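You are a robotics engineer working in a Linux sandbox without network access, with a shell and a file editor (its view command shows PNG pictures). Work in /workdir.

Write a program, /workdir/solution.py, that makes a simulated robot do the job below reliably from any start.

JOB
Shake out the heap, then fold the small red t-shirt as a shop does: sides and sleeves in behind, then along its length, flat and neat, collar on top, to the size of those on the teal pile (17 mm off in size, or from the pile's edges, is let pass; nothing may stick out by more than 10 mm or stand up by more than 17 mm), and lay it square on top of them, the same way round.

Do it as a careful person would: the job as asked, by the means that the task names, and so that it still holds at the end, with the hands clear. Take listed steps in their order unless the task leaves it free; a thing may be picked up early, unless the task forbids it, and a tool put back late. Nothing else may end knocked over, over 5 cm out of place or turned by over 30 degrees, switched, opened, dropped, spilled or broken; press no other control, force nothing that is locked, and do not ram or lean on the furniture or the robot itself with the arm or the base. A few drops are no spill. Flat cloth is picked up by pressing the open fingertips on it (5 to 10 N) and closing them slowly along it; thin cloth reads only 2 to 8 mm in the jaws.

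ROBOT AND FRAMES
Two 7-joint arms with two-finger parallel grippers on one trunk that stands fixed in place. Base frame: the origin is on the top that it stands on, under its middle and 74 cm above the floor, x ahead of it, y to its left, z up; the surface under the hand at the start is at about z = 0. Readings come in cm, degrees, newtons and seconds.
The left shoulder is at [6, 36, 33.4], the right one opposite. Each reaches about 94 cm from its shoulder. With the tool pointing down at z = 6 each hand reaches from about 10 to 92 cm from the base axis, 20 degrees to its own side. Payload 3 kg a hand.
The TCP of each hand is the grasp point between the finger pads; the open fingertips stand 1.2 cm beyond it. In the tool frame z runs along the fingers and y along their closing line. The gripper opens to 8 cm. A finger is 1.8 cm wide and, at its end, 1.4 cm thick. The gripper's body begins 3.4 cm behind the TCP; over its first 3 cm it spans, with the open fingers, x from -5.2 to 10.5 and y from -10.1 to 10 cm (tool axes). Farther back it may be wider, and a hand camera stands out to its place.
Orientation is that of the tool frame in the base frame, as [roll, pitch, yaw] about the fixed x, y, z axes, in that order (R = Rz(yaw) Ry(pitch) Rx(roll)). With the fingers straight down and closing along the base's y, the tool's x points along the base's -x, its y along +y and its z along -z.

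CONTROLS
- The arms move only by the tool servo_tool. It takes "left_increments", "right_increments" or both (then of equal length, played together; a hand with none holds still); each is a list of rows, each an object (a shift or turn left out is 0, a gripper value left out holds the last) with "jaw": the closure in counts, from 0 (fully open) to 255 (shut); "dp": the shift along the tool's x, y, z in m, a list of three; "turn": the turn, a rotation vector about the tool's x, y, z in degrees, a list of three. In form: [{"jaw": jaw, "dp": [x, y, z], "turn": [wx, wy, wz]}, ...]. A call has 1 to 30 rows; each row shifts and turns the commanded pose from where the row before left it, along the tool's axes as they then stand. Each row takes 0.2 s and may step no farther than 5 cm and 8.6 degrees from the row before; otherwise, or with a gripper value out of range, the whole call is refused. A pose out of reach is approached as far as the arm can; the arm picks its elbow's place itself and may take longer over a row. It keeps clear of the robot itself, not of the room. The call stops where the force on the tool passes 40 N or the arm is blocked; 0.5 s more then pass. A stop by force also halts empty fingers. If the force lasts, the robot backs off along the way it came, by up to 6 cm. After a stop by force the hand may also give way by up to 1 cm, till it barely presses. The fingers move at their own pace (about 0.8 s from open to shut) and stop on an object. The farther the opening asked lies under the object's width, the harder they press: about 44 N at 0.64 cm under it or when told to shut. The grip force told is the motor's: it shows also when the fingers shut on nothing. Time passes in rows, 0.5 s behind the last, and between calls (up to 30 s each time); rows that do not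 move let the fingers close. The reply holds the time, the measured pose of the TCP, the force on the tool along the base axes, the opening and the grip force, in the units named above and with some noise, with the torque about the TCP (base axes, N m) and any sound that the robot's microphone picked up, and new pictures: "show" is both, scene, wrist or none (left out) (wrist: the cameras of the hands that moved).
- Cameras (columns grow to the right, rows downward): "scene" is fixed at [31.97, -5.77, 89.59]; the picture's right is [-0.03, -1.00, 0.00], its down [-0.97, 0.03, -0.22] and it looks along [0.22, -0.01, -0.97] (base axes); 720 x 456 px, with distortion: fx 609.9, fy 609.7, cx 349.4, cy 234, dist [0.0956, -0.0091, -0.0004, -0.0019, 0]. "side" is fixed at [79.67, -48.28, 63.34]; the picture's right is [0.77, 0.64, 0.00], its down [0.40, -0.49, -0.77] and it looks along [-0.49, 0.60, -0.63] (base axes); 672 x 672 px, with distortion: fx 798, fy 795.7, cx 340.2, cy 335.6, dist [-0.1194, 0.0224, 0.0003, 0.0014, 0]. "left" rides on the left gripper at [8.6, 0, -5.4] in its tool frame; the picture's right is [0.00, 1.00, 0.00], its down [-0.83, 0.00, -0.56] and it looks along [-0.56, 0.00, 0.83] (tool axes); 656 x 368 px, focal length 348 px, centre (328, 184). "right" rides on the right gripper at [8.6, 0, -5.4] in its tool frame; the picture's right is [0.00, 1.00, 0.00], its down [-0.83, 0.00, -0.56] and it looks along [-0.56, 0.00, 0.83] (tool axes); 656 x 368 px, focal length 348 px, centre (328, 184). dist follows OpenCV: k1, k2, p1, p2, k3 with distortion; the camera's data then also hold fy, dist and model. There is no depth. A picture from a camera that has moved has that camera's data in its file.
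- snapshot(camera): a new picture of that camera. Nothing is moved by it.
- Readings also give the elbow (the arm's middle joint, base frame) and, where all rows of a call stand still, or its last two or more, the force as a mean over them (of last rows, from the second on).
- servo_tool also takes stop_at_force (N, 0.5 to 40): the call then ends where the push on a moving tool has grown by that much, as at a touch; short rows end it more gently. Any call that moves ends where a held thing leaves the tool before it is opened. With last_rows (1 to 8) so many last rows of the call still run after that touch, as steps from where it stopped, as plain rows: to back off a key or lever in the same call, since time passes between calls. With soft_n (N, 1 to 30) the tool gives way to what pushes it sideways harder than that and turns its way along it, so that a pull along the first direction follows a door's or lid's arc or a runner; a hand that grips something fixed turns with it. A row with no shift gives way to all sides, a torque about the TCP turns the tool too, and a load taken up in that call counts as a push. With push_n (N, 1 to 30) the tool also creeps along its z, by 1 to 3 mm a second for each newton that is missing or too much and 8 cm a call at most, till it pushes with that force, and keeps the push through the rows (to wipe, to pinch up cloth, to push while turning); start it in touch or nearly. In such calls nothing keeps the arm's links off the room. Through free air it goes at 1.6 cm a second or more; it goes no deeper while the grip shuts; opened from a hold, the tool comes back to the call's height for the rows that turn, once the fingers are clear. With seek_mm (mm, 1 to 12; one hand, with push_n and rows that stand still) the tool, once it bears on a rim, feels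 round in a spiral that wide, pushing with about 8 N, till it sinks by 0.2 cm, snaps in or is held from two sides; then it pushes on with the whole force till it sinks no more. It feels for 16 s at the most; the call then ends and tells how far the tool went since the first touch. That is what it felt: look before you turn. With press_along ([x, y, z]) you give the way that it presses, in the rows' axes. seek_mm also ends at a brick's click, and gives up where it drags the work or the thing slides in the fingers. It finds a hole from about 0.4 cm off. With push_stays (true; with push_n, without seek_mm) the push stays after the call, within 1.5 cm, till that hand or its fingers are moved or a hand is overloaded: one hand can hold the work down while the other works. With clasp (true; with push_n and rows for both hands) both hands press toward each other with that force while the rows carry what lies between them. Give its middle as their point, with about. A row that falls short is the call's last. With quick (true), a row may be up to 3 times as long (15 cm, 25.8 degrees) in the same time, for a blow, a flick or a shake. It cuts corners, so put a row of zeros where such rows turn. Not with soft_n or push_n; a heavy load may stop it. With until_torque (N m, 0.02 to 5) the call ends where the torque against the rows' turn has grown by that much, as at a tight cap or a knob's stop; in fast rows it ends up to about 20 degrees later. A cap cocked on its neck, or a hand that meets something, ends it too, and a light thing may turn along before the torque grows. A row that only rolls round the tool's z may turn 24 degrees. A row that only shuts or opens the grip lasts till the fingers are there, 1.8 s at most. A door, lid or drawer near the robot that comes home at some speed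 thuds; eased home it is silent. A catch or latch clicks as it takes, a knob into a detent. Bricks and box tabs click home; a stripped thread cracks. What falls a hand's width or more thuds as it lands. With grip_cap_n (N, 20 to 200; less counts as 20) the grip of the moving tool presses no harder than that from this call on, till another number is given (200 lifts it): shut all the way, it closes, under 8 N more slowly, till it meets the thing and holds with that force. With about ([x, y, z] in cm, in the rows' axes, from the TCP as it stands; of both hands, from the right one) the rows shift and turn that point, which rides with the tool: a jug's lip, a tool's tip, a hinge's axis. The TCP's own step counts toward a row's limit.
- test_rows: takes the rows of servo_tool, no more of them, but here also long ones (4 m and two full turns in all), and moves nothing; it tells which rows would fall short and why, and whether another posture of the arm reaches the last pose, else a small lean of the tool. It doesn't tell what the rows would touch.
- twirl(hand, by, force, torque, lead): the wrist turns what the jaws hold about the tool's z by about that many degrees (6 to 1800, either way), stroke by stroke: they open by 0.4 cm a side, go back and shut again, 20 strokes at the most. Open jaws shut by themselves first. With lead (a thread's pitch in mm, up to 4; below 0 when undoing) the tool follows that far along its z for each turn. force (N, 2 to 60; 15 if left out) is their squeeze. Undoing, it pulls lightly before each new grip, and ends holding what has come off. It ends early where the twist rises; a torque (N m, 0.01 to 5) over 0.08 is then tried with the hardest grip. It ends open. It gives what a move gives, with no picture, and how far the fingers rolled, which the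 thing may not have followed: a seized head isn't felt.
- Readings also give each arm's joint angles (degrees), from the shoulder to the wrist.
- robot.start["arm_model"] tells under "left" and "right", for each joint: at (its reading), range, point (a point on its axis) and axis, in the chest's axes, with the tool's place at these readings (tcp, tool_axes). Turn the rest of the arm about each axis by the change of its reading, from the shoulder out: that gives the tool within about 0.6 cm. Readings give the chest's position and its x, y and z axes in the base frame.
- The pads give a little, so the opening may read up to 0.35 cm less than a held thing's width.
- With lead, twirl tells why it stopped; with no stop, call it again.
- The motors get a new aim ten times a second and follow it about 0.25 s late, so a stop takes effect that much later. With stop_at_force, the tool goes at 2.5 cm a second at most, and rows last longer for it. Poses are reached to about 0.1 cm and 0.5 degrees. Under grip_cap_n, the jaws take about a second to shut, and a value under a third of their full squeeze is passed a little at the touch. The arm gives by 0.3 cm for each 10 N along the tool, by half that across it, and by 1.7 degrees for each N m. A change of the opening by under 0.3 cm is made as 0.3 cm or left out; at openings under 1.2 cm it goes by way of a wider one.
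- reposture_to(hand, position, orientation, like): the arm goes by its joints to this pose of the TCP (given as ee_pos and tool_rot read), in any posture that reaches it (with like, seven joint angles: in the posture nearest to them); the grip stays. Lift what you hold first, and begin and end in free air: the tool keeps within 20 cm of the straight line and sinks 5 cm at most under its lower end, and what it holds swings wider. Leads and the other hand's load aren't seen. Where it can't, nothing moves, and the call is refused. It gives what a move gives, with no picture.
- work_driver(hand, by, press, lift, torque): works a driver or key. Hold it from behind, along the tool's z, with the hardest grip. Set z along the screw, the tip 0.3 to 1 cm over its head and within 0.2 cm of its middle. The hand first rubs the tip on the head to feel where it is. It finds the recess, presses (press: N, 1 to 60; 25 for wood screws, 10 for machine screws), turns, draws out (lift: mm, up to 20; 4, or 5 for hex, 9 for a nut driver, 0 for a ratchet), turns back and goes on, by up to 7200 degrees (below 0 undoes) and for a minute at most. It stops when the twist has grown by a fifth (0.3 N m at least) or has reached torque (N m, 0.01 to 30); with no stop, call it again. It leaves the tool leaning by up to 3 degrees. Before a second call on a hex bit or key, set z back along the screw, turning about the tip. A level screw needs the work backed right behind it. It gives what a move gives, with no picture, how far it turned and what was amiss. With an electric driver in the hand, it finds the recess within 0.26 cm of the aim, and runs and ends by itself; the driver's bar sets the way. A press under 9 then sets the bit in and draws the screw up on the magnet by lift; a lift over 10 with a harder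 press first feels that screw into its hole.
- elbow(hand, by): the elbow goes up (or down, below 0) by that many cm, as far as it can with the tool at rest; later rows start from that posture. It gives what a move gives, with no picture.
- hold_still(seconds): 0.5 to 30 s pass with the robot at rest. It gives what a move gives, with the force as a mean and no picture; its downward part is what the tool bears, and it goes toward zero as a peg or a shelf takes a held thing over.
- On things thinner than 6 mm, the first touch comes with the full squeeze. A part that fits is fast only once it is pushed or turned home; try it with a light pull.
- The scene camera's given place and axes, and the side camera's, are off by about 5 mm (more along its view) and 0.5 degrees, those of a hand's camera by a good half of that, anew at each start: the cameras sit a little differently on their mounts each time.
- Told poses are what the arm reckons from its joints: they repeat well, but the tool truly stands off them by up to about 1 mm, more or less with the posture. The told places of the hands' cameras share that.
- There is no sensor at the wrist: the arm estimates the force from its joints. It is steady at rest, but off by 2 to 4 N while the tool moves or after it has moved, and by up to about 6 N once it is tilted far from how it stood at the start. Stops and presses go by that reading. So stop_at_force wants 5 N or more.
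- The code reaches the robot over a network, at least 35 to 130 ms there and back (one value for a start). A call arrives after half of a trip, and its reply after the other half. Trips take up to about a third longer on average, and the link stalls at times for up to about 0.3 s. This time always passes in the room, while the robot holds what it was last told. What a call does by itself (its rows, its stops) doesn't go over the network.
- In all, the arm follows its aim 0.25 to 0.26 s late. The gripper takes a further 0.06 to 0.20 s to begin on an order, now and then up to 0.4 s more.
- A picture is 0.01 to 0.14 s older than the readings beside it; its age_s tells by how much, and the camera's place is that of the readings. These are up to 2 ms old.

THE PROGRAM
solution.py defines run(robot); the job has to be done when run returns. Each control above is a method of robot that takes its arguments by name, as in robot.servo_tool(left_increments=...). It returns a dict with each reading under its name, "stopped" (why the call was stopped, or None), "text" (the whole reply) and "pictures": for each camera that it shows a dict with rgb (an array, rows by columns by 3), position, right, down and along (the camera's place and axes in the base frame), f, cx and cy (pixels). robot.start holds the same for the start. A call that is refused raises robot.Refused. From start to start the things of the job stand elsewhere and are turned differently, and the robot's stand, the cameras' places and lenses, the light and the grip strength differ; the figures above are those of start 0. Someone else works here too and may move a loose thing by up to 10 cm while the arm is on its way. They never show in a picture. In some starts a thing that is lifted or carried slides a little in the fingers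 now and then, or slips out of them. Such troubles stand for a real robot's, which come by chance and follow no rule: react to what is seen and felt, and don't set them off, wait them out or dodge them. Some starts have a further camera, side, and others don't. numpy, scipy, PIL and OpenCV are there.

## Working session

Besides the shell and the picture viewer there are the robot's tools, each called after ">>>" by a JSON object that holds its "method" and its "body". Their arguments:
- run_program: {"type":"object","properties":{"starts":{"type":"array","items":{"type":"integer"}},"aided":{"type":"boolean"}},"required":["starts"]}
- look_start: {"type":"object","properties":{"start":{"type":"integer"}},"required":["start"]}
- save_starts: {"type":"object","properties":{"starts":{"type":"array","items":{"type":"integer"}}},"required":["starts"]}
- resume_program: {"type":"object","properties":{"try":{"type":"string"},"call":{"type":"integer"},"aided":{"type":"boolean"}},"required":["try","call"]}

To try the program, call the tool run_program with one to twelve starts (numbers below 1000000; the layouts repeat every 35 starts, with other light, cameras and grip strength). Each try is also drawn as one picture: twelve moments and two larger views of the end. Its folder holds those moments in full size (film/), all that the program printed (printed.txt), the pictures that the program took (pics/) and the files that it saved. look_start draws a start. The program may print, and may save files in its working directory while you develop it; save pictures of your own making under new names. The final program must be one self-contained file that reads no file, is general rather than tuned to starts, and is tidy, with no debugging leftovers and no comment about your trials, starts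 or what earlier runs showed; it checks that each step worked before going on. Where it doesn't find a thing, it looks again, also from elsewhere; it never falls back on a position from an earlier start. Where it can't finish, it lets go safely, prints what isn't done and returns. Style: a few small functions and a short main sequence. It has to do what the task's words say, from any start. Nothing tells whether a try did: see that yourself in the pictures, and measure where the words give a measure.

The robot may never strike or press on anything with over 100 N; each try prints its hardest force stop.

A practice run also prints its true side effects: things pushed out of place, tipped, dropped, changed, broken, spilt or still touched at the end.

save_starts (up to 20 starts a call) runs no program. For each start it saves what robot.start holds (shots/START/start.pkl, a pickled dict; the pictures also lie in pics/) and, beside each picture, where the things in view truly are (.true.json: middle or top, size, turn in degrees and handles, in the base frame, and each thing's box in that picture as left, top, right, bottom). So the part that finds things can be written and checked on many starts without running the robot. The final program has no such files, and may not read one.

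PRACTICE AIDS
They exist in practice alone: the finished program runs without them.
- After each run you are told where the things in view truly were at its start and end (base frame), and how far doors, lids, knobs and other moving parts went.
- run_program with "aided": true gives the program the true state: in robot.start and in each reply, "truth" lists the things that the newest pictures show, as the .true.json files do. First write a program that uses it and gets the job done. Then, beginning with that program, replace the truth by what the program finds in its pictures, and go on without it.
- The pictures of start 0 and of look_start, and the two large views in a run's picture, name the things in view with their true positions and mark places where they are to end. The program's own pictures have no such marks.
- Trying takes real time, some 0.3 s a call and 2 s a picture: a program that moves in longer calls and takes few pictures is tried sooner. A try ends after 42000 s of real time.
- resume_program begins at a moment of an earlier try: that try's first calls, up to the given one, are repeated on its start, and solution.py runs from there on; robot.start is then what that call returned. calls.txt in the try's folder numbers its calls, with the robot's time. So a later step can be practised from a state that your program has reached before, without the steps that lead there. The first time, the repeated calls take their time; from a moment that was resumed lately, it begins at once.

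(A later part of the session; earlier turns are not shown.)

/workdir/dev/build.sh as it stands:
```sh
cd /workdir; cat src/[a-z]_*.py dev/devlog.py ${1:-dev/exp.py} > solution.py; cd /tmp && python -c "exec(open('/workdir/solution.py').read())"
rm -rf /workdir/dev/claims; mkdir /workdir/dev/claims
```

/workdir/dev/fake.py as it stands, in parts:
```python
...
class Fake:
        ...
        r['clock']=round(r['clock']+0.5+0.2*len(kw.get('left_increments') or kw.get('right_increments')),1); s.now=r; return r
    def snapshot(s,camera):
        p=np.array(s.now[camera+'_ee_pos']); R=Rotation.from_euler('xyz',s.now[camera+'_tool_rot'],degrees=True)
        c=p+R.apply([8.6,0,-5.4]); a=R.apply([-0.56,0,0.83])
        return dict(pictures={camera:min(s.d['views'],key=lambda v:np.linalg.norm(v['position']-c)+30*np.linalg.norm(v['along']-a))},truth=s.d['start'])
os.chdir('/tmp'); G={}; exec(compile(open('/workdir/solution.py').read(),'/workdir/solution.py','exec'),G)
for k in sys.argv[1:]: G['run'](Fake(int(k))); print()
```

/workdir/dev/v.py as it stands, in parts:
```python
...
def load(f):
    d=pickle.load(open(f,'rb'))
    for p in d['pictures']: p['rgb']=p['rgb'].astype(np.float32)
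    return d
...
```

```bash
cd /workdir; python - <<'E'
p='dev/fake.py'; s=open(p).read()
s=s.replace("    def snapshot(s,camera):",'''    def reposture_to(s,hand,position,orientation,like):
        s.now=dict(s.now,stopped=None,**{hand+'_ee_pos':position,hand+'_tool_rot':orientation}); return s.now
    def elbow(s,hand,by): return s.now
    def hold_still(s,seconds): return s.now
    def snapshot(s,camera):''')
s=s.replace("for k in sys.argv[1:]: G","""if sys.argv[1]=='all':
    def L(f):
        d=pickle.load(open(f'/workdir/runs/{f}.pkl','rb'))
        for p in d['pictures']: p['rgb']=p['rgb'].astype(np.float32)
        return d
    sv=G['survey']; n=[0]
    def survey(rig,room):
        r=sv(rig,room); n[0]+=1
        return r if n[0]<int(sys.argv[2]) else [dict(p,rgb=p['rgb']*np.float32([200,176,140])-4) for p in L('012_start11/look00')['pictures']]
    G['survey']=survey; seq=iter(['012_start11/look01','016_start11/look01','016_start11/look03','016_start11/look04','016_start11/look05'])
    def close_look(*a): d=L(next(seq)); return d['pictures'],d['mask']
    G['close_look']=close_look; ov=G['opposite_views']
    G['opposite_views']=lambda rig,room,t,a,d,s: L('012_start11/look02')['pictures'] if d==32 else ov(rig,room,t,a,d,s)
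    G['facing_hook']=lambda f,s:s; sys.argv=['','11']
for k in sys.argv[1:]: G""")
open(p,'w').write(s)
E
sh dev/build.sh; time python dev/fake.py all 3; grep -E "^(NOTE|PLAN|PILE|TROUBLE)" /tmp/log.txt | cut -c1-300
```

```text
0.8 (0, 0.6) 3.0; Traceback (most recent call last):
  File "/workdir/dev/fake.py", line 44, in <module>
    for k in sys.argv[1:]: G['run'](Fake(int(k))); print()
                           ~~~~~~~~^^^^^^^^^^^^^^
  File "/workdir/solution.py", line 1072, in run
    try: experiment(rig)
         ~~~~~~~~~~^^^^^
  File "/workdir/solution.py", line 1090, in experiment
    room, pile = do_job(rig)
                 ~~~~~~^^^^^
  File "/workdir/solution.py", line 1008, in do_job
    pictures = survey(rig, EMPTY_ROOM)
  File "/workdir/dev/fake.py", line 38, in survey
    return r if n[0]<int(sys.argv[2]) else [dict(p,rgb=p['rgb']*np.float32([200,176,140])-4) for p in L('012_start11/look00')['pictures']]
                         ~~~~~~~~^^^
IndexError: list index out of range

real	0m0.387s
user	0m0.528s
sys	0m0.060s
```

```bash
cd /workdir; sed -i "s/n\[0\]<int(sys.argv\[2\])/n[0]<3/" dev/fake.py; time python dev/fake.py all; grep -E "^(NOTE|PLAN|PILE|TROUBLE)" /tmp/log.txt | cut -c1-300; wc -l src/*
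```

```text
2.5 (0, 0.6) 3.8; done 108

PILE Box(frame=Frame(origin=array([58.  , 28.08]), angle=np.float64(177.5)), width=np.float64(18.508285057007093), length=np.float64(22.248085242103404))
PLAN (array([20.,  5.]), -20.0, 2.4) (array([ 52.5, -17.5]), 150.0, 2.4) (array([40.,  5.]), -90.0, 2.2) (array([37.5,  7.5]), -100.0, 2.5) (array([17.5,  0. ]), -30.0, 2.2) (array([45. , 12.5]), -100.0, 1.3)
NOTE survey 29 (np.float64(2.8952645251415636), np.float64(24.52905259404335))
NOTE survey 53 (np.float64(1.3026054591442715), np.float64(30.357032317425382))
NOTE hem 53 (array([ 2.07, -2.43]), 0, True, 0, Frame(origin=array([17.5,  0. ]), angle=np.float64(-30.0)))
NOTE flat 64 0.90000004
NOTE neck 64 0.5656446
NOTE side 73 [8.7  8.65 8.15 7.8  7.8 ]
NOTE side 82 [-9.55 -9.65 -9.4  -9.15 -9.2 ]
NOTE length 89 (array([18.35, 18.35, 18.35, 18.1 , 18.1 , 17.9 , 18.05]), np.float64(1.8157718901287545), np.float64(22.24972695776097))
NOTE pile 103 [-0.45  0.75  2.12  0.04]
   73 src/a_head.py
  122 src/b_maps.py
  267 src/c_arms.py
  213 src/d_seeing.py
  131 src/e_plans.py
   81 src/f_hands.py
  133 src/g_steps.py
 1020 total
real	0m14.672s
user	0m14.747s
sys	0m0.200s
```

```bash
cd /workdir; sh dev/build.sh
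```

```text
(no output)
```

>>> {"method": "run_program", "body": {"starts": [0,1,3,4,5,7,16,18,24,25,29,30], "aided": true}}

```text
start 0: the program ran to its end; ended at 227 s after 103 calls; force stops 0; side effects: none; picture: runs/017_start0/film.png
truly, at the start (base frame, cm): small red t-shirt middle [55.9, -9.7, 3.1], its own corners (two of the hem, then the upper outer ends) [[59.1, -8.6, 0.8], [56.6, -7.9, 0.1], [50.1, -1.1, 0.1], [58.6, -19.7, 0.2]], the middle of its top edge [51.5, -11.4, 0.2], 21% lying open; folded teal t-shirt middle [54.7, 26.7, 3.6], turned 68.0 degrees; folded teal t-shirt middle [53.8, 26.4, 1.5], turned 65.0 degrees; t-shirt tray middle [54.1, 26.5, 0.5], turned 66.0 degrees
truly, at the end (base frame, cm): small red t-shirt middle [40.2, -13.3, 0.7], its own corners (two of the hem, then the upper outer ends) [[21.2, -1.8, 1.0], [24.0, 1.5, 1.1], [45.0, -21.4, 0.7], [53.0, -13.1, 2.3]], the middle of its top edge [55.5, -26.2, 0.3], 50% lying open
0.8 (0, 0.6) 3.0; TROUBLE 103 a side is not folded in straight

start 1: the program ran to its end; ended at 326 s after 134 calls; force stops 0; side effects: none; picture: runs/017_start1/film.png
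truly, at the start (base frame, cm): small red t-shirt middle [56.5, -6.6, 3.1], its own corners (two of the hem, then the upper outer ends) [[59.4, -4.7, 0.8], [56.7, -4.7, 0.1], [48.8, 0.4, 0.1], [61.6, -15.6, 0.2]], the middle of its top edge [52.7, -9.3, 0.2], 21% lying open; folded teal t-shirt middle [48.5, 34.9, 3.6], turned 112.0 degrees; folded teal t-shirt middle [47.7, 33.6, 1.5], turned 110.0 degrees; t-shirt tray middle [48.2, 34.3, 0.5], turned 111.0 degrees
truly, at the end (base frame, cm): small red t-shirt middle [49.2, 35.4, 6.0], its own corners (two of the hem, then the upper outer ends) [[45.4, 26.0, 5.5], [41.4, 36.9, 5.2], [46.9, 29.7, 7.1], [42.8, 36.0, 5.5]], the middle of its top edge [37.3, 31.1, 4.3], 30% lying open; folded teal t-shirt middle [48.5, 34.9, 3.6], turned 112.0 degrees; folded teal t-shirt middle [47.7, 33.6, 1.5], turned 110.0 degrees; t-shirt tray middle [48.2, 34.3, 0.5], turned 111.0 degrees
0.8 (0, 0.6) 3.8; done 134

start 3: the program ran to its end; ended at 212 s after 104 calls; force stops 0; side effects: none; picture: runs/017_start3/film.png
truly, at the start (base frame, cm): small red t-shirt middle [52.9, 5.7, 3.1], its own corners (two of the hem, then the upper outer ends) [[56.0, 7.0, 0.8], [53.4, 7.6, 0.1], [46.6, 14.0, 0.1], [56.1, -4.1, 0.2]], the middle of its top edge [48.6, 3.8, 0.2], 22% lying open; folded teal t-shirt middle [37.0, 48.9, 3.6], turned 99.0 degrees; folded teal t-shirt middle [36.0, 48.9, 1.5], turned 96.0 degrees; t-shirt tray middle [36.6, 48.4, 0.5], turned 98.0 degrees
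truly, at the end (base frame, cm): small red t-shirt middle [38.2, 5.0, 0.3], its own corners (two of the hem, then the upper outer ends) [[22.6, 27.3, 1.1], [52.5, 24.6, 1.8], [60.3, -6.3, 0.5], [14.6, -6.7, 1.0]], the middle of its top edge [38.8, -15.1, 0.2], 98% lying open; folded teal t-shirt middle [37.0, 48.9, 3.6], turned 99.0 degrees; folded teal t-shirt middle [36.0, 48.9, 1.5], turned 96.0 degrees; t-shirt tray middle [36.6, 48.4, 0.5], turned 98.0 degrees
4 (0, 0.6) 3.8; TROUBLE 104 the red shirt is not in view

start 4: the program ran to its end; ended at 17 s after 14 calls; force stops 0; side effects: none; picture: runs/017_start4/film.png
truly, at the start (base frame, cm): small red t-shirt middle [49.7, 8.1, 3.1], its own corners (two of the hem, then the upper outer ends) [[50.2, 11.5, 0.8], [48.4, 9.5, 0.1], [39.4, 7.0, 0.1], [59.8, 5.9, 0.2]], the middle of its top edge [49.2, 3.4, 0.2], 21% lying open
truly, at the end (base frame, cm): small red t-shirt middle [49.7, 8.1, 3.1], its own corners (two of the hem, then the upper outer ends) [[50.2, 11.5, 0.8], [48.4, 9.5, 0.1], [39.4, 7.0, 0.1], [59.8, 5.9, 0.2]], the middle of its top edge [49.2, 3.4, 0.2], 21% lying open; folded teal t-shirt middle [25.8, 16.4, 3.6], turned 167.0 degrees; folded teal t-shirt middle [26.2, 15.1, 1.5], turned 165.0 degrees; t-shirt tray middle [26.1, 15.8, 0.5], turned 166.0 degrees
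2.5 (0, 0.6) 3.8; TROUBLE 14 a move was cut short: stopped (left hand): the arm was blocked (upper arm on something outside); the commanded pose is now the measured one

start 5: the program ran to its end; ended at 200 s after 90 calls; force stops 1, the hardest at 57 N; side effects: child tee is still touched; picture: runs/017_start5/film.png
truly, at the start (base frame, cm): small red t-shirt middle [55.0, -20.3, 3.1], its own corners (two of the hem, then the upper outer ends) [[58.1, -18.9, 0.8], [55.5, -18.5, 0.1], [48.5, -12.3, 0.1], [58.6, -30.1, 0.2]], the middle of its top edge [50.8, -22.4, 0.2], 21% lying open; folded teal t-shirt middle [60.7, 16.0, 3.6], turned 78.0 degrees; folded teal t-shirt middle [59.6, 15.8, 1.5], turned 76.0 degrees; t-shirt tray middle [60.1, 15.7, 0.5], turned 77.0 degrees
truly, at the end (base frame, cm): small red t-shirt middle [36.4, -18.7, 0.5], its own corners (two of the hem, then the upper outer ends) [[12.2, -13.9, 1.4], [22.8, -4.1, 1.0], [43.3, -27.6, 1.2], [34.3, -40.3, 0.1]], the middle of its top edge [54.4, -28.0, 0.2], 74% lying open
4 (0.1, 1.8) 3.0; TROUBLE 90 the fingers did not get hold of the cloth

start 7: the program ran to its end; ended at 224 s after 100 calls; force stops 0; side effects: none; picture: runs/017_start7/film.png
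truly, at the start (base frame, cm): small red t-shirt middle [52.5, -2.3, 3.1], its own corners (two of the hem, then the upper outer ends) [[55.9, -2.0, 0.8], [53.6, -0.7, 0.1], [49.2, 7.6, 0.1], [52.4, -12.6, 0.2]], the middle of its top edge [47.8, -2.8, 0.2], 22% lying open; folded teal t-shirt middle [53.8, 30.9, 3.6], turned 89.0 degrees; folded teal t-shirt middle [52.6, 30.2, 1.5], turned 86.0 degrees; t-shirt tray middle [53.3, 30.4, 0.5], turned 87.0 degrees
truly, at the end (base frame, cm): small red t-shirt middle [37.2, -7.1, 0.8], its own corners (two of the hem, then the upper outer ends) [[17.3, 0.3, 1.0], [16.5, 1.9, 1.4], [44.7, -15.8, 1.6], [51.1, -8.1, 1.6]], the middle of its top edge [56.5, -13.2, 0.2], 46% lying open
4 (0, 0.6) 3.0; TROUBLE 100 a side is not folded in straight

start 16: the program ran to its end; ended at 167 s after 88 calls; force stops 1, the hardest at 50 N; side effects: child tee is still touched; picture: runs/017_start16/film.png
truly, at the start (base frame, cm): small red t-shirt middle [61.8, -2.3, 3.1], its own corners (two of the hem, then the upper outer ends) [[62.7, 0.9, 0.8], [60.7, -0.8, 0.1], [51.4, -2.3, 0.1], [71.6, -5.8, 0.2]], the middle of its top edge [60.8, -6.9, 0.2], 21% lying open; folded teal t-shirt middle [31.4, 15.9, 3.6], turned 131.0 degrees; folded teal t-shirt middle [30.5, 15.4, 1.5], turned 128.0 degrees; t-shirt tray middle [31.3, 15.2, 0.5], turned 130.0 degrees
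truly, at the end (base frame, cm): small red t-shirt middle [50.2, -15.4, 0.4], its own corners (two of the hem, then the upper outer ends) [[26.4, -7.7, 0.3], [34.5, -35.8, 1.0], [67.7, -33.7, 0.9], [57.8, 4.4, 1.9]], the middle of its top edge [68.5, -8.8, 0.2], 92% lying open; folded teal t-shirt middle [30.5, 15.4, 1.5], turned 128.0 degrees; t-shirt tray middle [31.3, 15.2, 0.5], turned 130.0 degrees; folded teal t-shirt middle [31.4, 15.9, 3.6], turned 131.0 degrees; brass air vent middle [35.3, 5.2, -30.7], turned -40.0 degrees; pressure gauge middle [42.2, -0.6, -32.0], turned -40.0 degrees; blue pipe middle [41.6, 9.2, -29.7], turned -40.0 degrees; blue pipe middle [45.0, 6.3, -29.7], turned -40.0 degrees; blue pipe middle [38.3, 12.0, -29.7], turned -40.0 degrees; blue pipe middle [48.3, 3.5, -29.7], turned -40.0 degrees; pipe tray middle [38.9, 2.6, -33.1], turned -40.0 degrees
2.5 (0, 0.6) 3.0; TROUBLE 88 the fingers did not get hold of the cloth

start 18: the program ran to its end; ended at 192 s after 86 calls; force stops 0; side effects: none; picture: runs/017_start18/film.png
truly, at the start (base frame, cm): small red t-shirt middle [55.4, -9.0, 3.1], its own corners (two of the hem, then the upper outer ends) [[57.1, -6.1, 0.8], [54.7, -7.3, 0.1], [45.4, -6.3, 0.1], [64.0, -14.8, 0.2]], the middle of its top edge [53.2, -13.2, 0.2], 21% lying open; folded teal t-shirt middle [34.6, 17.3, 3.6], turned 142.0 degrees; folded teal t-shirt middle [34.3, 16.0, 1.5], turned 139.0 degrees; t-shirt tray middle [34.7, 16.7, 0.5], turned 141.0 degrees
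truly, at the end (base frame, cm): small red t-shirt middle [51.2, -19.4, 0.8], its own corners (two of the hem, then the upper outer ends) [[33.5, -36.1, 2.0], [28.9, -22.4, 0.7], [61.5, -22.3, 1.2], [68.2, -27.2, 2.0]], the middle of its top edge [68.7, -8.2, 0.2], 61% lying open; folded teal t-shirt middle [34.6, 17.3, 3.6], turned 142.0 degrees; folded teal t-shirt middle [34.3, 16.0, 1.5], turned 139.0 degrees; t-shirt tray middle [34.7, 16.7, 0.5], turned 141.0 degrees
4 (0.1, 1.2) 3.8; TROUBLE 86 a side is not folded in straight

start 24: the program ran to its end; ended at 206 s after 90 calls; force stops 1, the hardest at 51 N; side effects: child tee is still touched; picture: runs/017_start24/film.png
truly, at the start (base frame, cm): small red t-shirt middle [59.2, -15.9, 3.1], its own corners (two of the hem, then the upper outer ends) [[62.5, -16.0, 0.8], [60.4, -14.4, 0.1], [56.8, -5.7, 0.1], [58.1, -26.2, 0.2]], the middle of its top edge [54.4, -15.9, 0.2], 22% lying open; folded teal t-shirt middle [60.7, 20.6, 3.6], turned 97.0 degrees; folded teal t-shirt middle [59.6, 19.8, 1.5], turned 95.0 degrees; t-shirt tray middle [60.3, 20.1, 0.5], turned 96.0 degrees
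truly, at the end (base frame, cm): small red t-shirt middle [37.0, -15.6, 0.6], its own corners (two of the hem, then the upper outer ends) [[13.0, -9.0, 1.5], [22.3, 0.9, 1.5], [43.9, -22.7, 0.8], [32.4, -36.7, 0.2]], the middle of its top edge [54.0, -26.7, 0.2], 75% lying open; inlet valve body middle [50.7, -14.9, -31.4], turned -101.0 degrees
2.5 (0.1, 1.8) 3.8; TROUBLE 90 the fingers did not get hold of the cloth

start 25: the program ran to its end; ended at 193 s after 88 calls; force stops 0; side effects: none; picture: runs/017_start25/film.png
truly, at the start (base frame, cm): small red t-shirt middle [50.2, -15.0, 3.1], its own corners (two of the hem, then the upper outer ends) [[53.5, -14.7, 0.8], [51.2, -13.4, 0.1], [46.5, -5.3, 0.1], [50.5, -25.4, 0.2]], the middle of its top edge [45.5, -15.7, 0.2], 22% lying open; folded teal t-shirt middle [55.8, 34.7, 3.6], turned 86.0 degrees; folded teal t-shirt middle [54.5, 34.0, 1.5], turned 83.0 degrees; t-shirt tray middle [55.2, 34.3, 0.5], turned 84.0 degrees
truly, at the end (base frame, cm): small red t-shirt middle [34.3, -16.4, 0.8], its own corners (two of the hem, then the upper outer ends) [[9.2, -12.5, 0.2], [19.2, -1.1, 1.4], [39.2, -21.1, 1.4], [34.9, -30.6, 0.1]], the middle of its top edge [49.8, -26.5, 0.2], 61% lying open; folded teal t-shirt middle [55.8, 34.7, 3.6], turned 86.0 degrees
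0.8 (0.1, 1.8) 3.0; TROUBLE 88 a side is not folded in straight

start 29: the program ran to its end; ended at 177 s after 86 calls; force stops 0; side effects: none; picture: runs/017_start29/film.png
truly, at the start (base frame, cm): small red t-shirt middle [52.5, 1.4, 3.1], its own corners (two of the hem, then the upper outer ends) [[55.8, 2.3, 0.8], [53.2, 3.2, 0.1], [47.3, 10.4, 0.1], [54.6, -8.8, 0.2]], the middle of its top edge [48.0, -0.1, 0.2], 22% lying open; folded teal t-shirt middle [45.9, 43.0, 3.6], turned 108.0 degrees; folded teal t-shirt middle [45.0, 41.7, 1.5], turned 106.0 degrees; t-shirt tray middle [45.5, 42.4, 0.5], turned 107.0 degrees
truly, at the end (base frame, cm): small red t-shirt middle [41.9, -9.2, 0.6], its own corners (two of the hem, then the upper outer ends) [[37.5, -34.5, 0.3], [24.8, -22.8, 2.1], [51.2, -3.9, 1.1], [58.0, -11.5, 0.1]], the middle of its top edge [52.3, 7.9, 0.2], 70% lying open; folded teal t-shirt middle [45.9, 43.0, 3.6], turned 108.0 degrees; folded teal t-shirt middle [45.0, 41.7, 1.5], turned 106.0 degrees; t-shirt tray middle [45.5, 42.4, 0.5], turned 107.0 degrees
2.5 (0.1, 1.2) 3.0; TROUBLE 86 a side is not folded in straight

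start 30: the program ran to its end; ended at 216 s after 101 calls; force stops 0; side effects: none; picture: runs/017_start30/film.png
truly, at the start (base frame, cm): small red t-shirt middle [51.5, -25.8, 3.1], its own corners (two of the hem, then the upper outer ends) [[54.9, -25.4, 0.8], [52.6, -24.2, 0.1], [47.8, -16.1, 0.1], [52.0, -36.2, 0.2]], the middle of its top edge [46.9, -26.5, 0.2], 21% lying open; folded teal t-shirt middle [57.3, 13.9, 3.6], turned 95.0 degrees; folded teal t-shirt middle [56.1, 12.9, 1.5], turned 93.0 degrees; t-shirt tray middle [56.8, 13.4, 0.5], turned 94.0 degrees
truly, at the end (base frame, cm): small red t-shirt middle [40.3, -14.1, 0.7], its own corners (two of the hem, then the upper outer ends) [[20.0, -6.2, 1.4], [21.0, -3.4, 2.0], [47.3, -22.6, 0.7], [51.7, -12.7, 2.0]], the middle of its top edge [58.0, -22.9, 0.2], 50% lying open; folded teal t-shirt middle [57.3, 13.9, 3.6], turned 95.0 degrees; folded teal t-shirt middle [56.1, 12.9, 1.5], turned 93.0 degrees
0.8 (0.1, 1.2) 3.8; TROUBLE 101 a side is not folded in straight
```

```bash
cd /workdir; ls; ls -d */ ; ls tries 2>/dev/null | tail -15; wc -l src/*.py dev/*.py
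```

```text
data
dev
pics
runs
shots
solution.py
src
start0
viz
data/
dev/
pics/
runs/
shots/
src/
start0/
viz/
   73 src/a_head.py
  122 src/b_maps.py
  267 src/c_arms.py
  213 src/d_seeing.py
  131 src/e_plans.py
   81 src/f_hands.py
  133 src/g_steps.py
   39 dev/base0.py
   84 dev/base1.py
   12 dev/collect.py
   53 dev/devlog.py
   43 dev/e13.py
   24 dev/e15.py
   45 dev/e16.py
   19 dev/exp.py
   17 dev/exp_reach.py
   44 dev/fake.py
   17 dev/geo.py
   25 dev/h.py
   17 dev/looks.py
   15 dev/sheet0.py
   22 dev/sheet1.py
    1 dev/starts.py
   18 dev/t1.py
   22 dev/t10.py
   26 dev/t11.py
   31 dev/t12.py
   10 dev/t13.py
   23 dev/t2.py
    9 dev/t3.py
   13 dev/t4.py
   40 dev/t5.py
   19 dev/t6.py
   14 dev/t7.py
   11 dev/t8.py
   10 dev/t9.py
   35 dev/v.py
 1778 total
```

```bash
cd /workdir; cat src/a_head.py src/b_maps.py src/c_arms.py
```

```text
"""Shake out a red t-shirt, fold it as a shop does and lay it on the teal pile.

Lengths are in cm and angles in degrees, in the robot's base frame. The shirt's own
coordinates are u (across, from the middle) and v (from the hem toward the collar).
"""
from collections import namedtuple
from contextlib import suppress
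from functools import reduce

import cv2
import numpy as np
from scipy.optimize import minimize
from scipy.spatial.transform import Rotation

LEFT, RIGHT = BOTH = (0, 1)
NAMES = ("left", "right")
SIDES = np.array([1, -1])


class Trouble(Exception):
    """A step did not come out as it should."""


class Missed(Trouble):
    """The fingers closed on nothing."""


def require(condition, complaint):
    if not condition:
        raise Trouble(complaint)


# ---------------------------------------------------------------- plane geometry

def norm(v):
    return np.linalg.norm(v, axis=-1)


def unit(v):
    v = np.asarray(v, float)
    return v / np.maximum(norm(v), 1e-9)[..., None]


def heading(v):
    return np.degrees(np.arctan2(v[..., 1], v[..., 0]))


def direction(angle):
    return np.stack([np.cos(np.radians(angle)), np.sin(np.radians(angle))], -1)


def wrap(angle, middle=0, period=360):
    return (angle - middle + period / 2) % period - period / 2 + middle


class Frame(namedtuple("Frame", "origin angle")):
    """Coordinates on the table: v runs along `angle` and u to the left of it."""

    def at(self, uv):
        uv = np.asarray(uv, float)
        return self.origin + uv[..., :1] * direction(self.angle + 90) + uv[..., 1:] * direction(self.angle)

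    def local(self, xy):
        return (xy - self.origin) @ direction(np.array([self.angle + 90, self.angle])).T


def trace(corners, step=1.0):
    """Evenly spaced points along a polyline."""
    corners = np.asarray(corners, float)
    run = np.r_[0, np.cumsum(norm(np.diff(corners, axis=0)))]
    at = np.linspace(0, run[-1], max(int(round(run[-1] / step)), 1) + 1)
    return np.stack([np.interp(at, run, column) for column in corners.T], -1)


# ---------------------------------------------------------------- pictures as maps of the table

CELL = 0.2
MAP_ORIGIN = np.array([-6.0, -76.0])
MAP_XY = (MAP_ORIGIN + CELL * np.stack(np.mgrid[:530, :760], -1)).astype(np.float32)
FINGER_ROW = 272  # below this row a hand camera sees its own fingers


def sample(picture, xy, z):
    """Colours that a hand camera saw at the points xy of height z, and whether it saw them."""
    ray = np.concatenate([xy, np.full(xy.shape[:-1] + (1,), z)], -1) - picture["position"]
    depth = np.maximum(ray @ picture["along"], 1e-3)
    column = picture["f"] * (ray @ picture["right"]) / depth + picture["cx"]
    row = picture["f"] * (ray @ picture["down"]) / depth + picture["cy"]
    seen = (column > 1) & (column < picture["rgb"].shape[1] - 2) & (row > 1) & (row < FINGER_ROW)
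    colours = cv2.remap(picture["rgb"].astype(np.float32), column.astype(np.float32), row.astype(np.float32),
                        cv2.INTER_LINEAR, borderMode=cv2.BORDER_REPLICATE)
    return colours + 1e-3, seen


def lookup(layer, xy):
    """A map's values at the points xy."""
    index = np.clip(np.rint((xy - MAP_ORIGIN) / CELL).astype(int), 0, np.array(layer.shape) - 1)
    return layer[index[..., 0], index[..., 1]]


def opened(mask, size):
    disc = cv2.getStructuringElement(cv2.MORPH_ELLIPSE, (int(size / CELL) | 1,) * 2)
    return cv2.morphologyEx(mask.astype(np.uint8), cv2.MORPH_OPEN, disc) > 0


def depth_in(mask):
    """Distance from a mask's edge: positive inside, negative outside."""
    inside, outside = (cv2.distanceTransform(np.pad(m, 1, constant_values=rim).astype(np.uint8), cv2.DIST_L2, 5)
                       for m, rim in ((mask, False), (~mask, True)))
    return CELL * np.where(mask, inside[1:-1, 1:-1] - 0.5, 0.5 - outside[1:-1, 1:-1])


def largest(mask, convex=False):
    """The largest patch of a mask, with its holes filled."""
    contours, _ = cv2.findContours(mask.astype(np.uint8), cv2.RETR_EXTERNAL, cv2.CHAIN_APPROX_NONE)
    patch = np.zeros(mask.shape, np.uint8)
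    if contours:
        contour = max(contours, key=cv2.contourArea)
        cv2.fillPoly(patch, [cv2.convexHull(contour) if convex else contour], 1)
    return patch > 0


def tints(colours):
    """Log ratios red to green and green to blue, which shadows hardly change."""
    return np.log(colours[..., 0] / colours[..., 1]), np.log(colours[..., 1] / colours[..., 2])


def balanced(picture, table):
    """The picture with its colours scaled so that the table's wood in it is neutral."""
    colours, seen = sample(picture, MAP_XY[::3, ::3], 0)
    wood = colours[seen & table[::3, ::3]]
    if len(wood) < 50:
        wood = colours[seen]
    redness, yellowness = tints(wood)
    wood = wood[np.abs(redness - 0.13) < 0.27]
    if len(wood) == 0:
        raise Trouble("the table is not in view")
    wood = wood[tints(wood)[1] >= np.percentile(tints(wood)[1], 30)]
    return dict(picture, rgb=(picture["rgb"] + np.float32(4)) / np.median(wood, axis=0))


def is_red(colours):
    redness, yellowness = tints(colours)
    return redness - 0.5 * yellowness > 0.24


def is_teal(colours):
    return tints(colours)[0] < -0.42


def agreed(pictures, test, z, xy=MAP_XY):
    """Where the test holds at height z in every picture that shows the place."""
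    passed, shown = np.ones(xy.shape[:2], bool), np.zeros(xy.shape[:2], bool)
    for picture in pictures:
        colours, seen = sample(picture, xy, z)
        passed &= test(colours) | ~seen
        shown |= seen
    return passed & shown


def best_span(places, weights):
    """The interval of places, to the nearest half cm, whose weights have the greatest sum."""
    sums = np.r_[0, np.cumsum(np.bincount(np.rint(2 * (places - places.min())).astype(int), weights))]
    end = np.argmax(sums - np.minimum.accumulate(sums))
    return places.min() - 0.25 + np.array([np.argmin(sums[:end + 1]), end]) / 2


def best_rectangle(votes):
    """Mask of the rectangle that gathers the most votes."""
    xy, weights = MAP_XY[::4, ::4].reshape(-1, 2), votes[::4, ::4].ravel()
    found = []
    for angle in np.arange(0.5, 90):
        frame = Frame(np.zeros(2), angle)
        uv, spans = frame.local(xy), np.zeros((2, 2))
        within = weights > -np.inf
        for axis in (0, 1) * 3:
            spans[axis] = best_span(uv[:, axis], np.where(within, weights, 0) + 0.5 * (not spans.any()))
            within = (uv[:, axis] > spans[axis, 0]) & (uv[:, axis] < spans[axis, 1])
        found.append((weights[((uv > spans[:, 0]) & (uv < spans[:, 1])).all(1)].sum(), frame, spans))
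    _, frame, spans = max(found, key=lambda entry: entry[0])
    uv = frame.local(MAP_XY)
    return ((uv > spans[:, 0]) & (uv < spans[:, 1])).all(-1)


def find_table(pictures):
    """The table's top: the rectangle that is most yellow."""
    votes, shown = np.zeros(MAP_XY.shape[:2]), np.zeros(MAP_XY.shape[:2])
    for picture in pictures:
        colours, seen = sample(picture, MAP_XY, 0)
        red, green, blue = np.moveaxis(cv2.blur(colours, (5, 5)), -1, 0)
        woodiness = 1.08 * np.minimum(red, green) - blue
        vote = np.clip(8 * (woodiness / np.percentile(woodiness[seen], 96) - 0.66), -1, 1)
        votes += seen * np.where((red > 1.5 * green) | (green > 1.3 * red), -0.1, vote)
        shown += seen
    return best_rectangle(np.where(shown > 0, votes / np.maximum(shown, 1), -0.05))


# ---------------------------------------------------------------- the arms: reach and clearance
# A pose is [x, y, z, yaw, tilt x, tilt y] of the fingertips. Untilted, the fingers point down, close across
# the yaw and have their camera behind them; the tilt is the way and the angle by which they point aside.
# A station holds the poses of the left and the right hand, a path is an array of stations, and further
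# leading axes hold alternative paths.

TIP = 1.2
CAMERA_PLACE = np.array([8.6, 0, -5.4 - TIP])
SHOULDERS = np.array([[6.0, 36.0, 33.4], [6.0, -36.0, 33.4]])
UPPER_ARM, FOREARM, WRIST_OFFSET, HAND_LENGTH = 32.7, 39.3, 8.8, 21.9
BALL_RADII = np.array([11, 10, 9, 8, 8.5, 10.5, 7, 6, 5, 5, 4.5, 4.5])
HAND_BALLS = np.array([[0, 0, -13], [0, 6, -8], [0, -6, -8], [7, 0, -7], [0, 0, -6]])
UNDERSIDE = np.array([[x, y, -4.6] for x, y in ((-5.2, 0), (10.5, 0), (-3, 10), (3, 10), (-3, -10), (3, -10),
                                                (0, 5), (0, -5), (9, 3), (9, -3), (5, 0))])
COLUMNS = np.array([[6.0, 36.0, 10.0], [6.0, -36.0, 10.0], [0.0, 0.0, 4.0]])  # x, y, radius
TILTS = np.vstack([(0, 0)] + [size * direction(np.arange(0, 360, 360 / count))
                              for size, count in ((10, 6), (20, 8), (32, 10), (45, 10))])  # along and across the yaw
COMFORT = 2.0  # a margin beyond this is worth nothing more

HOME = np.array([[42.0, 22, 44, -90, 0, 0], [42, -22, 44, 90, 0, 0]])


def poses(xy, z, yaw, tilt=np.zeros(2)):
    return np.stack(np.broadcast_arrays(xy[..., 0], xy[..., 1], z, yaw, tilt[..., 0], tilt[..., 1]), -1).astype(float)


def tool_axes(pose):
    """The tool's x, y and z axes as the rows of a matrix."""
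    angle, way = np.radians(norm(pose[..., 4:]))[..., None], unit(pose[..., 4:])
    rows = []
    for level in (-direction(pose[..., 3]), direction(pose[..., 3] + 90)):
        part = (level * way).sum(-1, keepdims=True)
        rows.append(np.concatenate([level + part * (np.cos(angle) - 1) * way, part * np.sin(angle)], -1))
    return np.stack(rows + [np.concatenate([np.sin(angle) * way, -np.cos(angle)], -1)], -2)


def middle_yaw(hand, xy):
    """The yaw at which the last joint stands in the middle of its range."""
    return heading(xy - SHOULDERS[hand, :2]) - 45 * SIDES[hand]


def arm_at(hand, pose, room):
    """Middles of the balls that stand for an arm, and its margin of reach and of room for the hand."""
    shoulder, axes = SHOULDERS[hand], tool_axes(pose)
    along = axes[..., 2, :]
    top = pose[..., :3] - HAND_LENGTH * along
    back = shoulder + (0, 0, 15) - top
    wrist = top + WRIST_OFFSET * unit(back - (back * along).sum(-1, keepdims=True) * along)
    span, out = norm(wrist - shoulder), unit(wrist - shoulder)
    ahead = np.clip((span ** 2 + UPPER_ARM ** 2 - FOREARM ** 2) / (2 * span), -UPPER_ARM, UPPER_ARM)[..., None]
    elbow = shoulder + ahead * out + np.sqrt(UPPER_ARM ** 2 - ahead ** 2) * unit((0, 0, 1) - out[..., 2:] * out)
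    arm = [shoulder + k * (elbow - shoulder) for k in (0.1, 0.55)]
    arm += [elbow + k * (wrist - elbow) for k in (0, 0.35, 0.7, 1)] + [top]
    balls = np.concatenate([np.stack(arm, -2), pose[..., None, :3] + HAND_BALLS @ axes], -2)

    twist = np.abs(pose[..., 3] - middle_yaw(hand, pose[..., :2]))
    bend = np.degrees(np.arccos(np.clip((unit(wrist - elbow) * along).sum(-1), -1, 1)))
    columns = norm(balls[..., 6:, None, :2] - COLUMNS[:, :2]) - COLUMNS[:, 2] - BALL_RADII[6:, None]
    wrist_room = norm(wrist[..., None, :2] - COLUMNS[:, :2]) - COLUMNS[:, 2] - (7 + 2 * np.eye(3)[1 - hand])
    body = pose[..., None, :3] + UNDERSIDE @ axes
    over_pile = np.maximum(-lookup(room.pile_depth, body[..., :2]), 3 * (body[..., 2] - room.pile_top - 0.5))
    return balls, np.min([71 - span, span - 23, (155 - twist) / 5, (165 - bend) / 5, columns.min((-1, -2)),
                          wrist_room.min(-1), elbow[..., 0] + 6, lookup(room.air_depth, balls[..., 5:, :2]).min(-1),
                          over_pile.min(-1), 3 * (body[..., 2].min(-1) - 1)], 0)


def gap_between(balls, others):
    squares = (balls ** 2).sum(-1)[..., None] + (others ** 2).sum(-1)[..., None, :] - 2 * balls @ others.swapaxes(-1, -2)
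    return (np.sqrt(np.abs(squares)) - BALL_RADII - BALL_RADII[:, None]).min((-1, -2))


def margins(stations, room):
    """By how much each station is in reach and clear of the robot, the table and the pile."""
    found = []
    for part in np.array_split(stations.reshape(-1, 2, 6), stations.size // 12000 + 1):
        (left, left_margin), (right, right_margin) = (arm_at(hand, part[:, hand], room) for hand in BOTH)
        found.append(np.min([left_margin, right_margin, gap_between(left, right)], 0))
    return np.concatenate(found).reshape(stations.shape[:-2])


def tilted(stations, room):
    """The stations with each hand at the tilt that gives the most room."""
    along, across = TILTS.T[:, :, None, None, None]
    across = np.where(stations[..., 2:3] < 4, 0, across)  # on the table both fingers have to touch
    options = np.repeat(stations[None], len(TILTS), 0)
    options[..., 4:] += along * direction(stations[..., 3]) + across * direction(stations[..., 3] + 90)
    arms = [arm_at(hand, options[..., hand, :], room) for hand in BOTH]
    costs, rows = 0.03 * np.moveaxis(norm((options - stations)[..., 4:]), -1, 0), np.arange(len(stations))
    picks = [(np.minimum(margin, COMFORT) - cost).argmax(0) for (_, margin), cost in zip(arms, costs)]
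    for hand in BOTH * 2:
        balls, margin = arms[hand]
        gap = gap_between(balls, arms[1 - hand][0][picks[1 - hand], rows])
        picks[hand] = (1.5 * np.minimum(margin, COMFORT) + np.minimum(gap, COMFORT) - 2 * costs[hand]).argmax(0)
    return np.stack([options[picks[hand], rows, hand] for hand in BOTH], -2)


def eased(paths, room):
    """The paths with the hands tilted where they are short of room, and each path's merit: its margin, less for tilts."""
    paths, found = paths.copy(), margins(paths, room)
    tight = np.argwhere((found < COMFORT) & (found.min(-1, keepdims=True) > -16))
    for first in range(0, len(tight), 60):
        index = tuple(tight[first:first + 60].T)
        paths[index] = tilted(paths[index], room)
        found[index] = margins(paths[index], room)
    return paths, np.minimum(found, 2 * COMFORT).min(-1) - 0.02 * norm(paths[..., 4:]).mean((-1, -2))


def best_of(paths, room, bonus=0):
    """The best of some alternative paths."""
    paths, merits = eased(np.asarray(paths), room)
    if merits.max() < -1.5:
        raise Trouble("the arms have no room for the next move")
    return paths[np.argmax(np.where(merits < min(merits.max(), 0), -np.inf, merits + bonus))]


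def facing_hands(left, right, left_z, right_z, turn):
    """Stations with the hands facing each other; at no turn the left one is to the left of the right one."""
    inward = np.clip(1.8 * (22 - norm(left - right)), 0, 12)[..., None] * direction(turn - 90)
    return np.stack(np.broadcast_arrays(poses(left, left_z, turn - 90, inward), poses(right, right_z, turn + 90, -inward)), -2)


def parked(room):
    """The station with both hands well aside."""
    spots = [poses(SHOULDERS[hand, :2] + 42 * direction(SIDES[hand] * np.arange(40, -41, -10)), 32, -45 * SIDES[hand])
             for hand in BOTH]
    return np.stack([spots[hand][np.argmax(np.minimum(arm_at(hand, spots[hand], room)[1], COMFORT))] for hand in BOTH])


def one_hand(hand, pose, room):
    """Stations with the other hand parked."""
    return np.where(np.arange(2)[:, None] == hand, pose[..., None, :], parked(room))


def swing(start, end, count=7):
    """Stations between two others, the hands turning about their middle."""
    k = np.linspace(0, 1, count + 2)[1:-1]
    path = start + k[:, None, None] * (end - start)
    first, last = (station[LEFT, :2] - station[RIGHT, :2] for station in (start, end))
    angles = [wrap(heading(line), station[:, 3].mean() + 90) for line, station in ((first, start), (last, end))]
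    half = np.interp(k, (0, 1), (norm(first), norm(last)))[:, None] / 2 * direction(np.interp(k, (0, 1), angles))
    path[..., :2] = path[..., :2].mean(1, keepdims=True) + SIDES[:, None] * half[:, None]
    return path


def moved(station, by=(0, 0), z=None):
    """The station shifted over the table, and set to another height."""
    station = station + np.r_[by, 0, 0, 0, 0]
    if z is not None:
        station[..., 2] = z
    return station


# ---------------------------------------------------------------- the arms: moving

class Rig:
    """The robot with its latest readings."""

    def __init__(self, robot):
        self.robot, self.now = robot, robot.start

    def tool(self, hand):
        turn = Rotation.from_euler("xyz", self.now[NAMES[hand] + "_tool_rot"], degrees=True)
        return np.array(self.now[NAMES[hand] + "_ee_pos"]), turn

    def pose(self, hand):
        place, turn = self.tool(hand)
        _, closing, along = turn.as_matrix().T
        tip, tilt = place + TIP * along, unit(along[:2]) * np.degrees(np.arccos(np.clip(-along[2], -1, 1)))
        untilted = tool_axes(poses(tip, 0, 0, tilt)) @ closing
        return poses(tip, tip[2], wrap(heading(untilted * (-1, 1, 1)) - 90, middle_yaw(hand, tip[:2])), tilt)

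    def station(self):
        return np.stack([self.pose(hand) for hand in BOTH])

    def holds(self):
        return all(self.now[name + "_finger_gap"] > 0.08 for name in NAMES)

    def check_hold(self):
        require(self.holds(), "the cloth slipped out of the fingers")

    def rows(self, hand, path, jaws):
        place, turn = self.tool(hand)
        rows = []
        for index, pose in enumerate(path[:, hand]):
            axes = tool_axes(pose)
            next_place, next_turn = pose[:3] - TIP * axes[2], Rotation.from_matrix(axes.T)
            rows.append({"dp": (turn.inv().apply(next_place - place) / 100).tolist(),
                         "turn": (turn.inv() * next_turn).as_rotvec(degrees=True).tolist()})
            if index in jaws:
                rows[-1]["jaw"] = int(round(255 * (1 - jaws[index] / 8)))
            place, turn = next_place, next_turn
        return rows

    def play(self, path, hands=BOTH, jaws=(), **options):
        """One call with a row for each station; jaws maps row numbers to openings."""
        rows = {NAMES[hand] + "_increments": self.rows(hand, np.asarray(path), jaws) for hand in hands}
        self.now = self.robot.servo_tool(**rows, **options)

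    def go(self, *legs, hands=BOTH, step=4.6, opening=None, **options):
        """Move through stations and paths, and check that the hands got there."""
        path = np.concatenate([np.reshape(leg, (-1, 2, 6)) for leg in (self.station(),) + legs])
        moves = np.diff(path, axis=0)[:, hands]
        turning = (np.abs(moves[..., 3]) + 0.6 * norm(moves[..., 4:])) / 7 + norm(moves[..., 4:]) / 17
        ends = np.r_[0, np.cumsum(np.maximum((norm(moves[..., :3]) + 0.15 * turning) / step, turning).max(1) + 1e-3)]
        at = np.linspace(0, ends[-1], int(ends[-1]) + 2)[1:]
        rows = np.stack([np.interp(at, ends, column) for column in path.reshape(-1, 12).T], -1).reshape(-1, 2, 6)
        for first in range(0, len(rows), 30):
            part = rows[first:first + 30]
            self.play(part, hands, () if opening is None or first else {0: opening}, **options)
            if self.now["stopped"] and "stop_at_force" in options:
                return
            if self.now["stopped"] or norm((self.station() - part[-1])[hands, :3]).max() > 2:
                raise Trouble("a move was cut short: %s" % (self.now["stopped"] or "out of reach"))

    def reposture(self, hand, pose):
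        """Take one hand to a pose by the joints, with the elbow up."""
        axes, bearing = tool_axes(pose), heading(pose[:2] - SHOULDERS[hand, :2])
        self.now = self.robot.reposture_to(
            hand=NAMES[hand], position=(pose[:3] - TIP * axes[2]).tolist(),
            orientation=Rotation.from_matrix(axes.T).as_euler("xyz", degrees=True).tolist(),
            like=[float(angle) for angle in (-SIDES[hand] * bearing, 0, 0, 125, 0, 55, SIDES[hand] * (pose[3] - bearing))])
        if self.now["stopped"]:
            raise Trouble("a move was cut short: %s" % self.now["stopped"])

    def jump(self, goal, room):
        """Take the empty hands to a station in free air, one after the other."""
        here = self.station()
        if here[:, 2].min() < 15:
            raised = moved(here, 4 * unit(HOME[:, :2].mean(0) - here[:, :2].mean(0)), np.maximum(here[:, 2], 18))
            with suppress(Trouble):
                self.go(eased(raised[None], room)[0])
        halfway = margins(np.where(np.eye(2, dtype=bool)[..., None], goal, self.station()), room)
        first, aside = np.argmax(halfway), parked(room)
        plans = [[(hand, goal), (1 - hand, goal)] for hand in (first, 1 - first) if halfway[hand] > -3]
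        plans += [[(1 - hand, aside), (hand, goal), (1 - hand, goal)] for hand in (first, 1 - first)]
        plans += [[(first, HOME), (1 - first, aside), (first, goal), (1 - first, goal)]]
        for plan in plans:
            with suppress(self.robot.Refused):
                for hand, station in plan:
                    if np.abs(self.pose(hand) - station[hand]).max() > 2:
                        self.reposture(hand, station[hand])
                return
        raise Trouble("the arms find no way to the next place")

    def raise_elbows(self):
        for hand in BOTH:
            if norm(arm_at(hand, self.pose(hand), EMPTY_ROOM)[0][2] - self.now[NAMES[hand] + "_elbow"]) > 9:
                with suppress(self.robot.Refused):
                    self.now = self.robot.elbow(hand=NAMES[hand], by=20)

    def travel(self, goal, room, height, *then, **options):
        """Go to a station by the clearest of several ways at the given height, and then on."""
        here, ways = self.station(), []
        start, end = (moved(station, z=np.maximum(station[:, 2], height)) for station in (here, goal))
        straight = start + np.linspace(0, 1, 9)[1:-1, None, None] * (end - start)
        for way in (straight, swing(start, end)):
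            for detour in ((0, 0), HOME[:, :2].mean(0) - way[3, :, :2].mean(0), (10, 0)):
                ways.append(np.concatenate([[start], way + np.hanning(9)[1:-1, None, None] * np.r_[detour, 0, 0, 0, 0], [end]]))
        spread = [norm(way[:, LEFT, :2] - way[:, RIGHT, :2]) for way in ways]
        strain = np.array([np.abs(line - np.linspace(line[0], line[-1], len(line))).max() for line in spread])
        self.go(best_of(ways, room, -0.3 * strain - np.tile((0, 0.8, 0.8), 2)), goal, *then, **options)

    def picture(self, hand):
        picture = self.robot.snapshot(camera=NAMES[hand])["pictures"][NAMES[hand]]
        return {key: np.asarray(picture[key]) for key in ("rgb", "position", "right", "down", "along", "f", "cx", "cy")}
```

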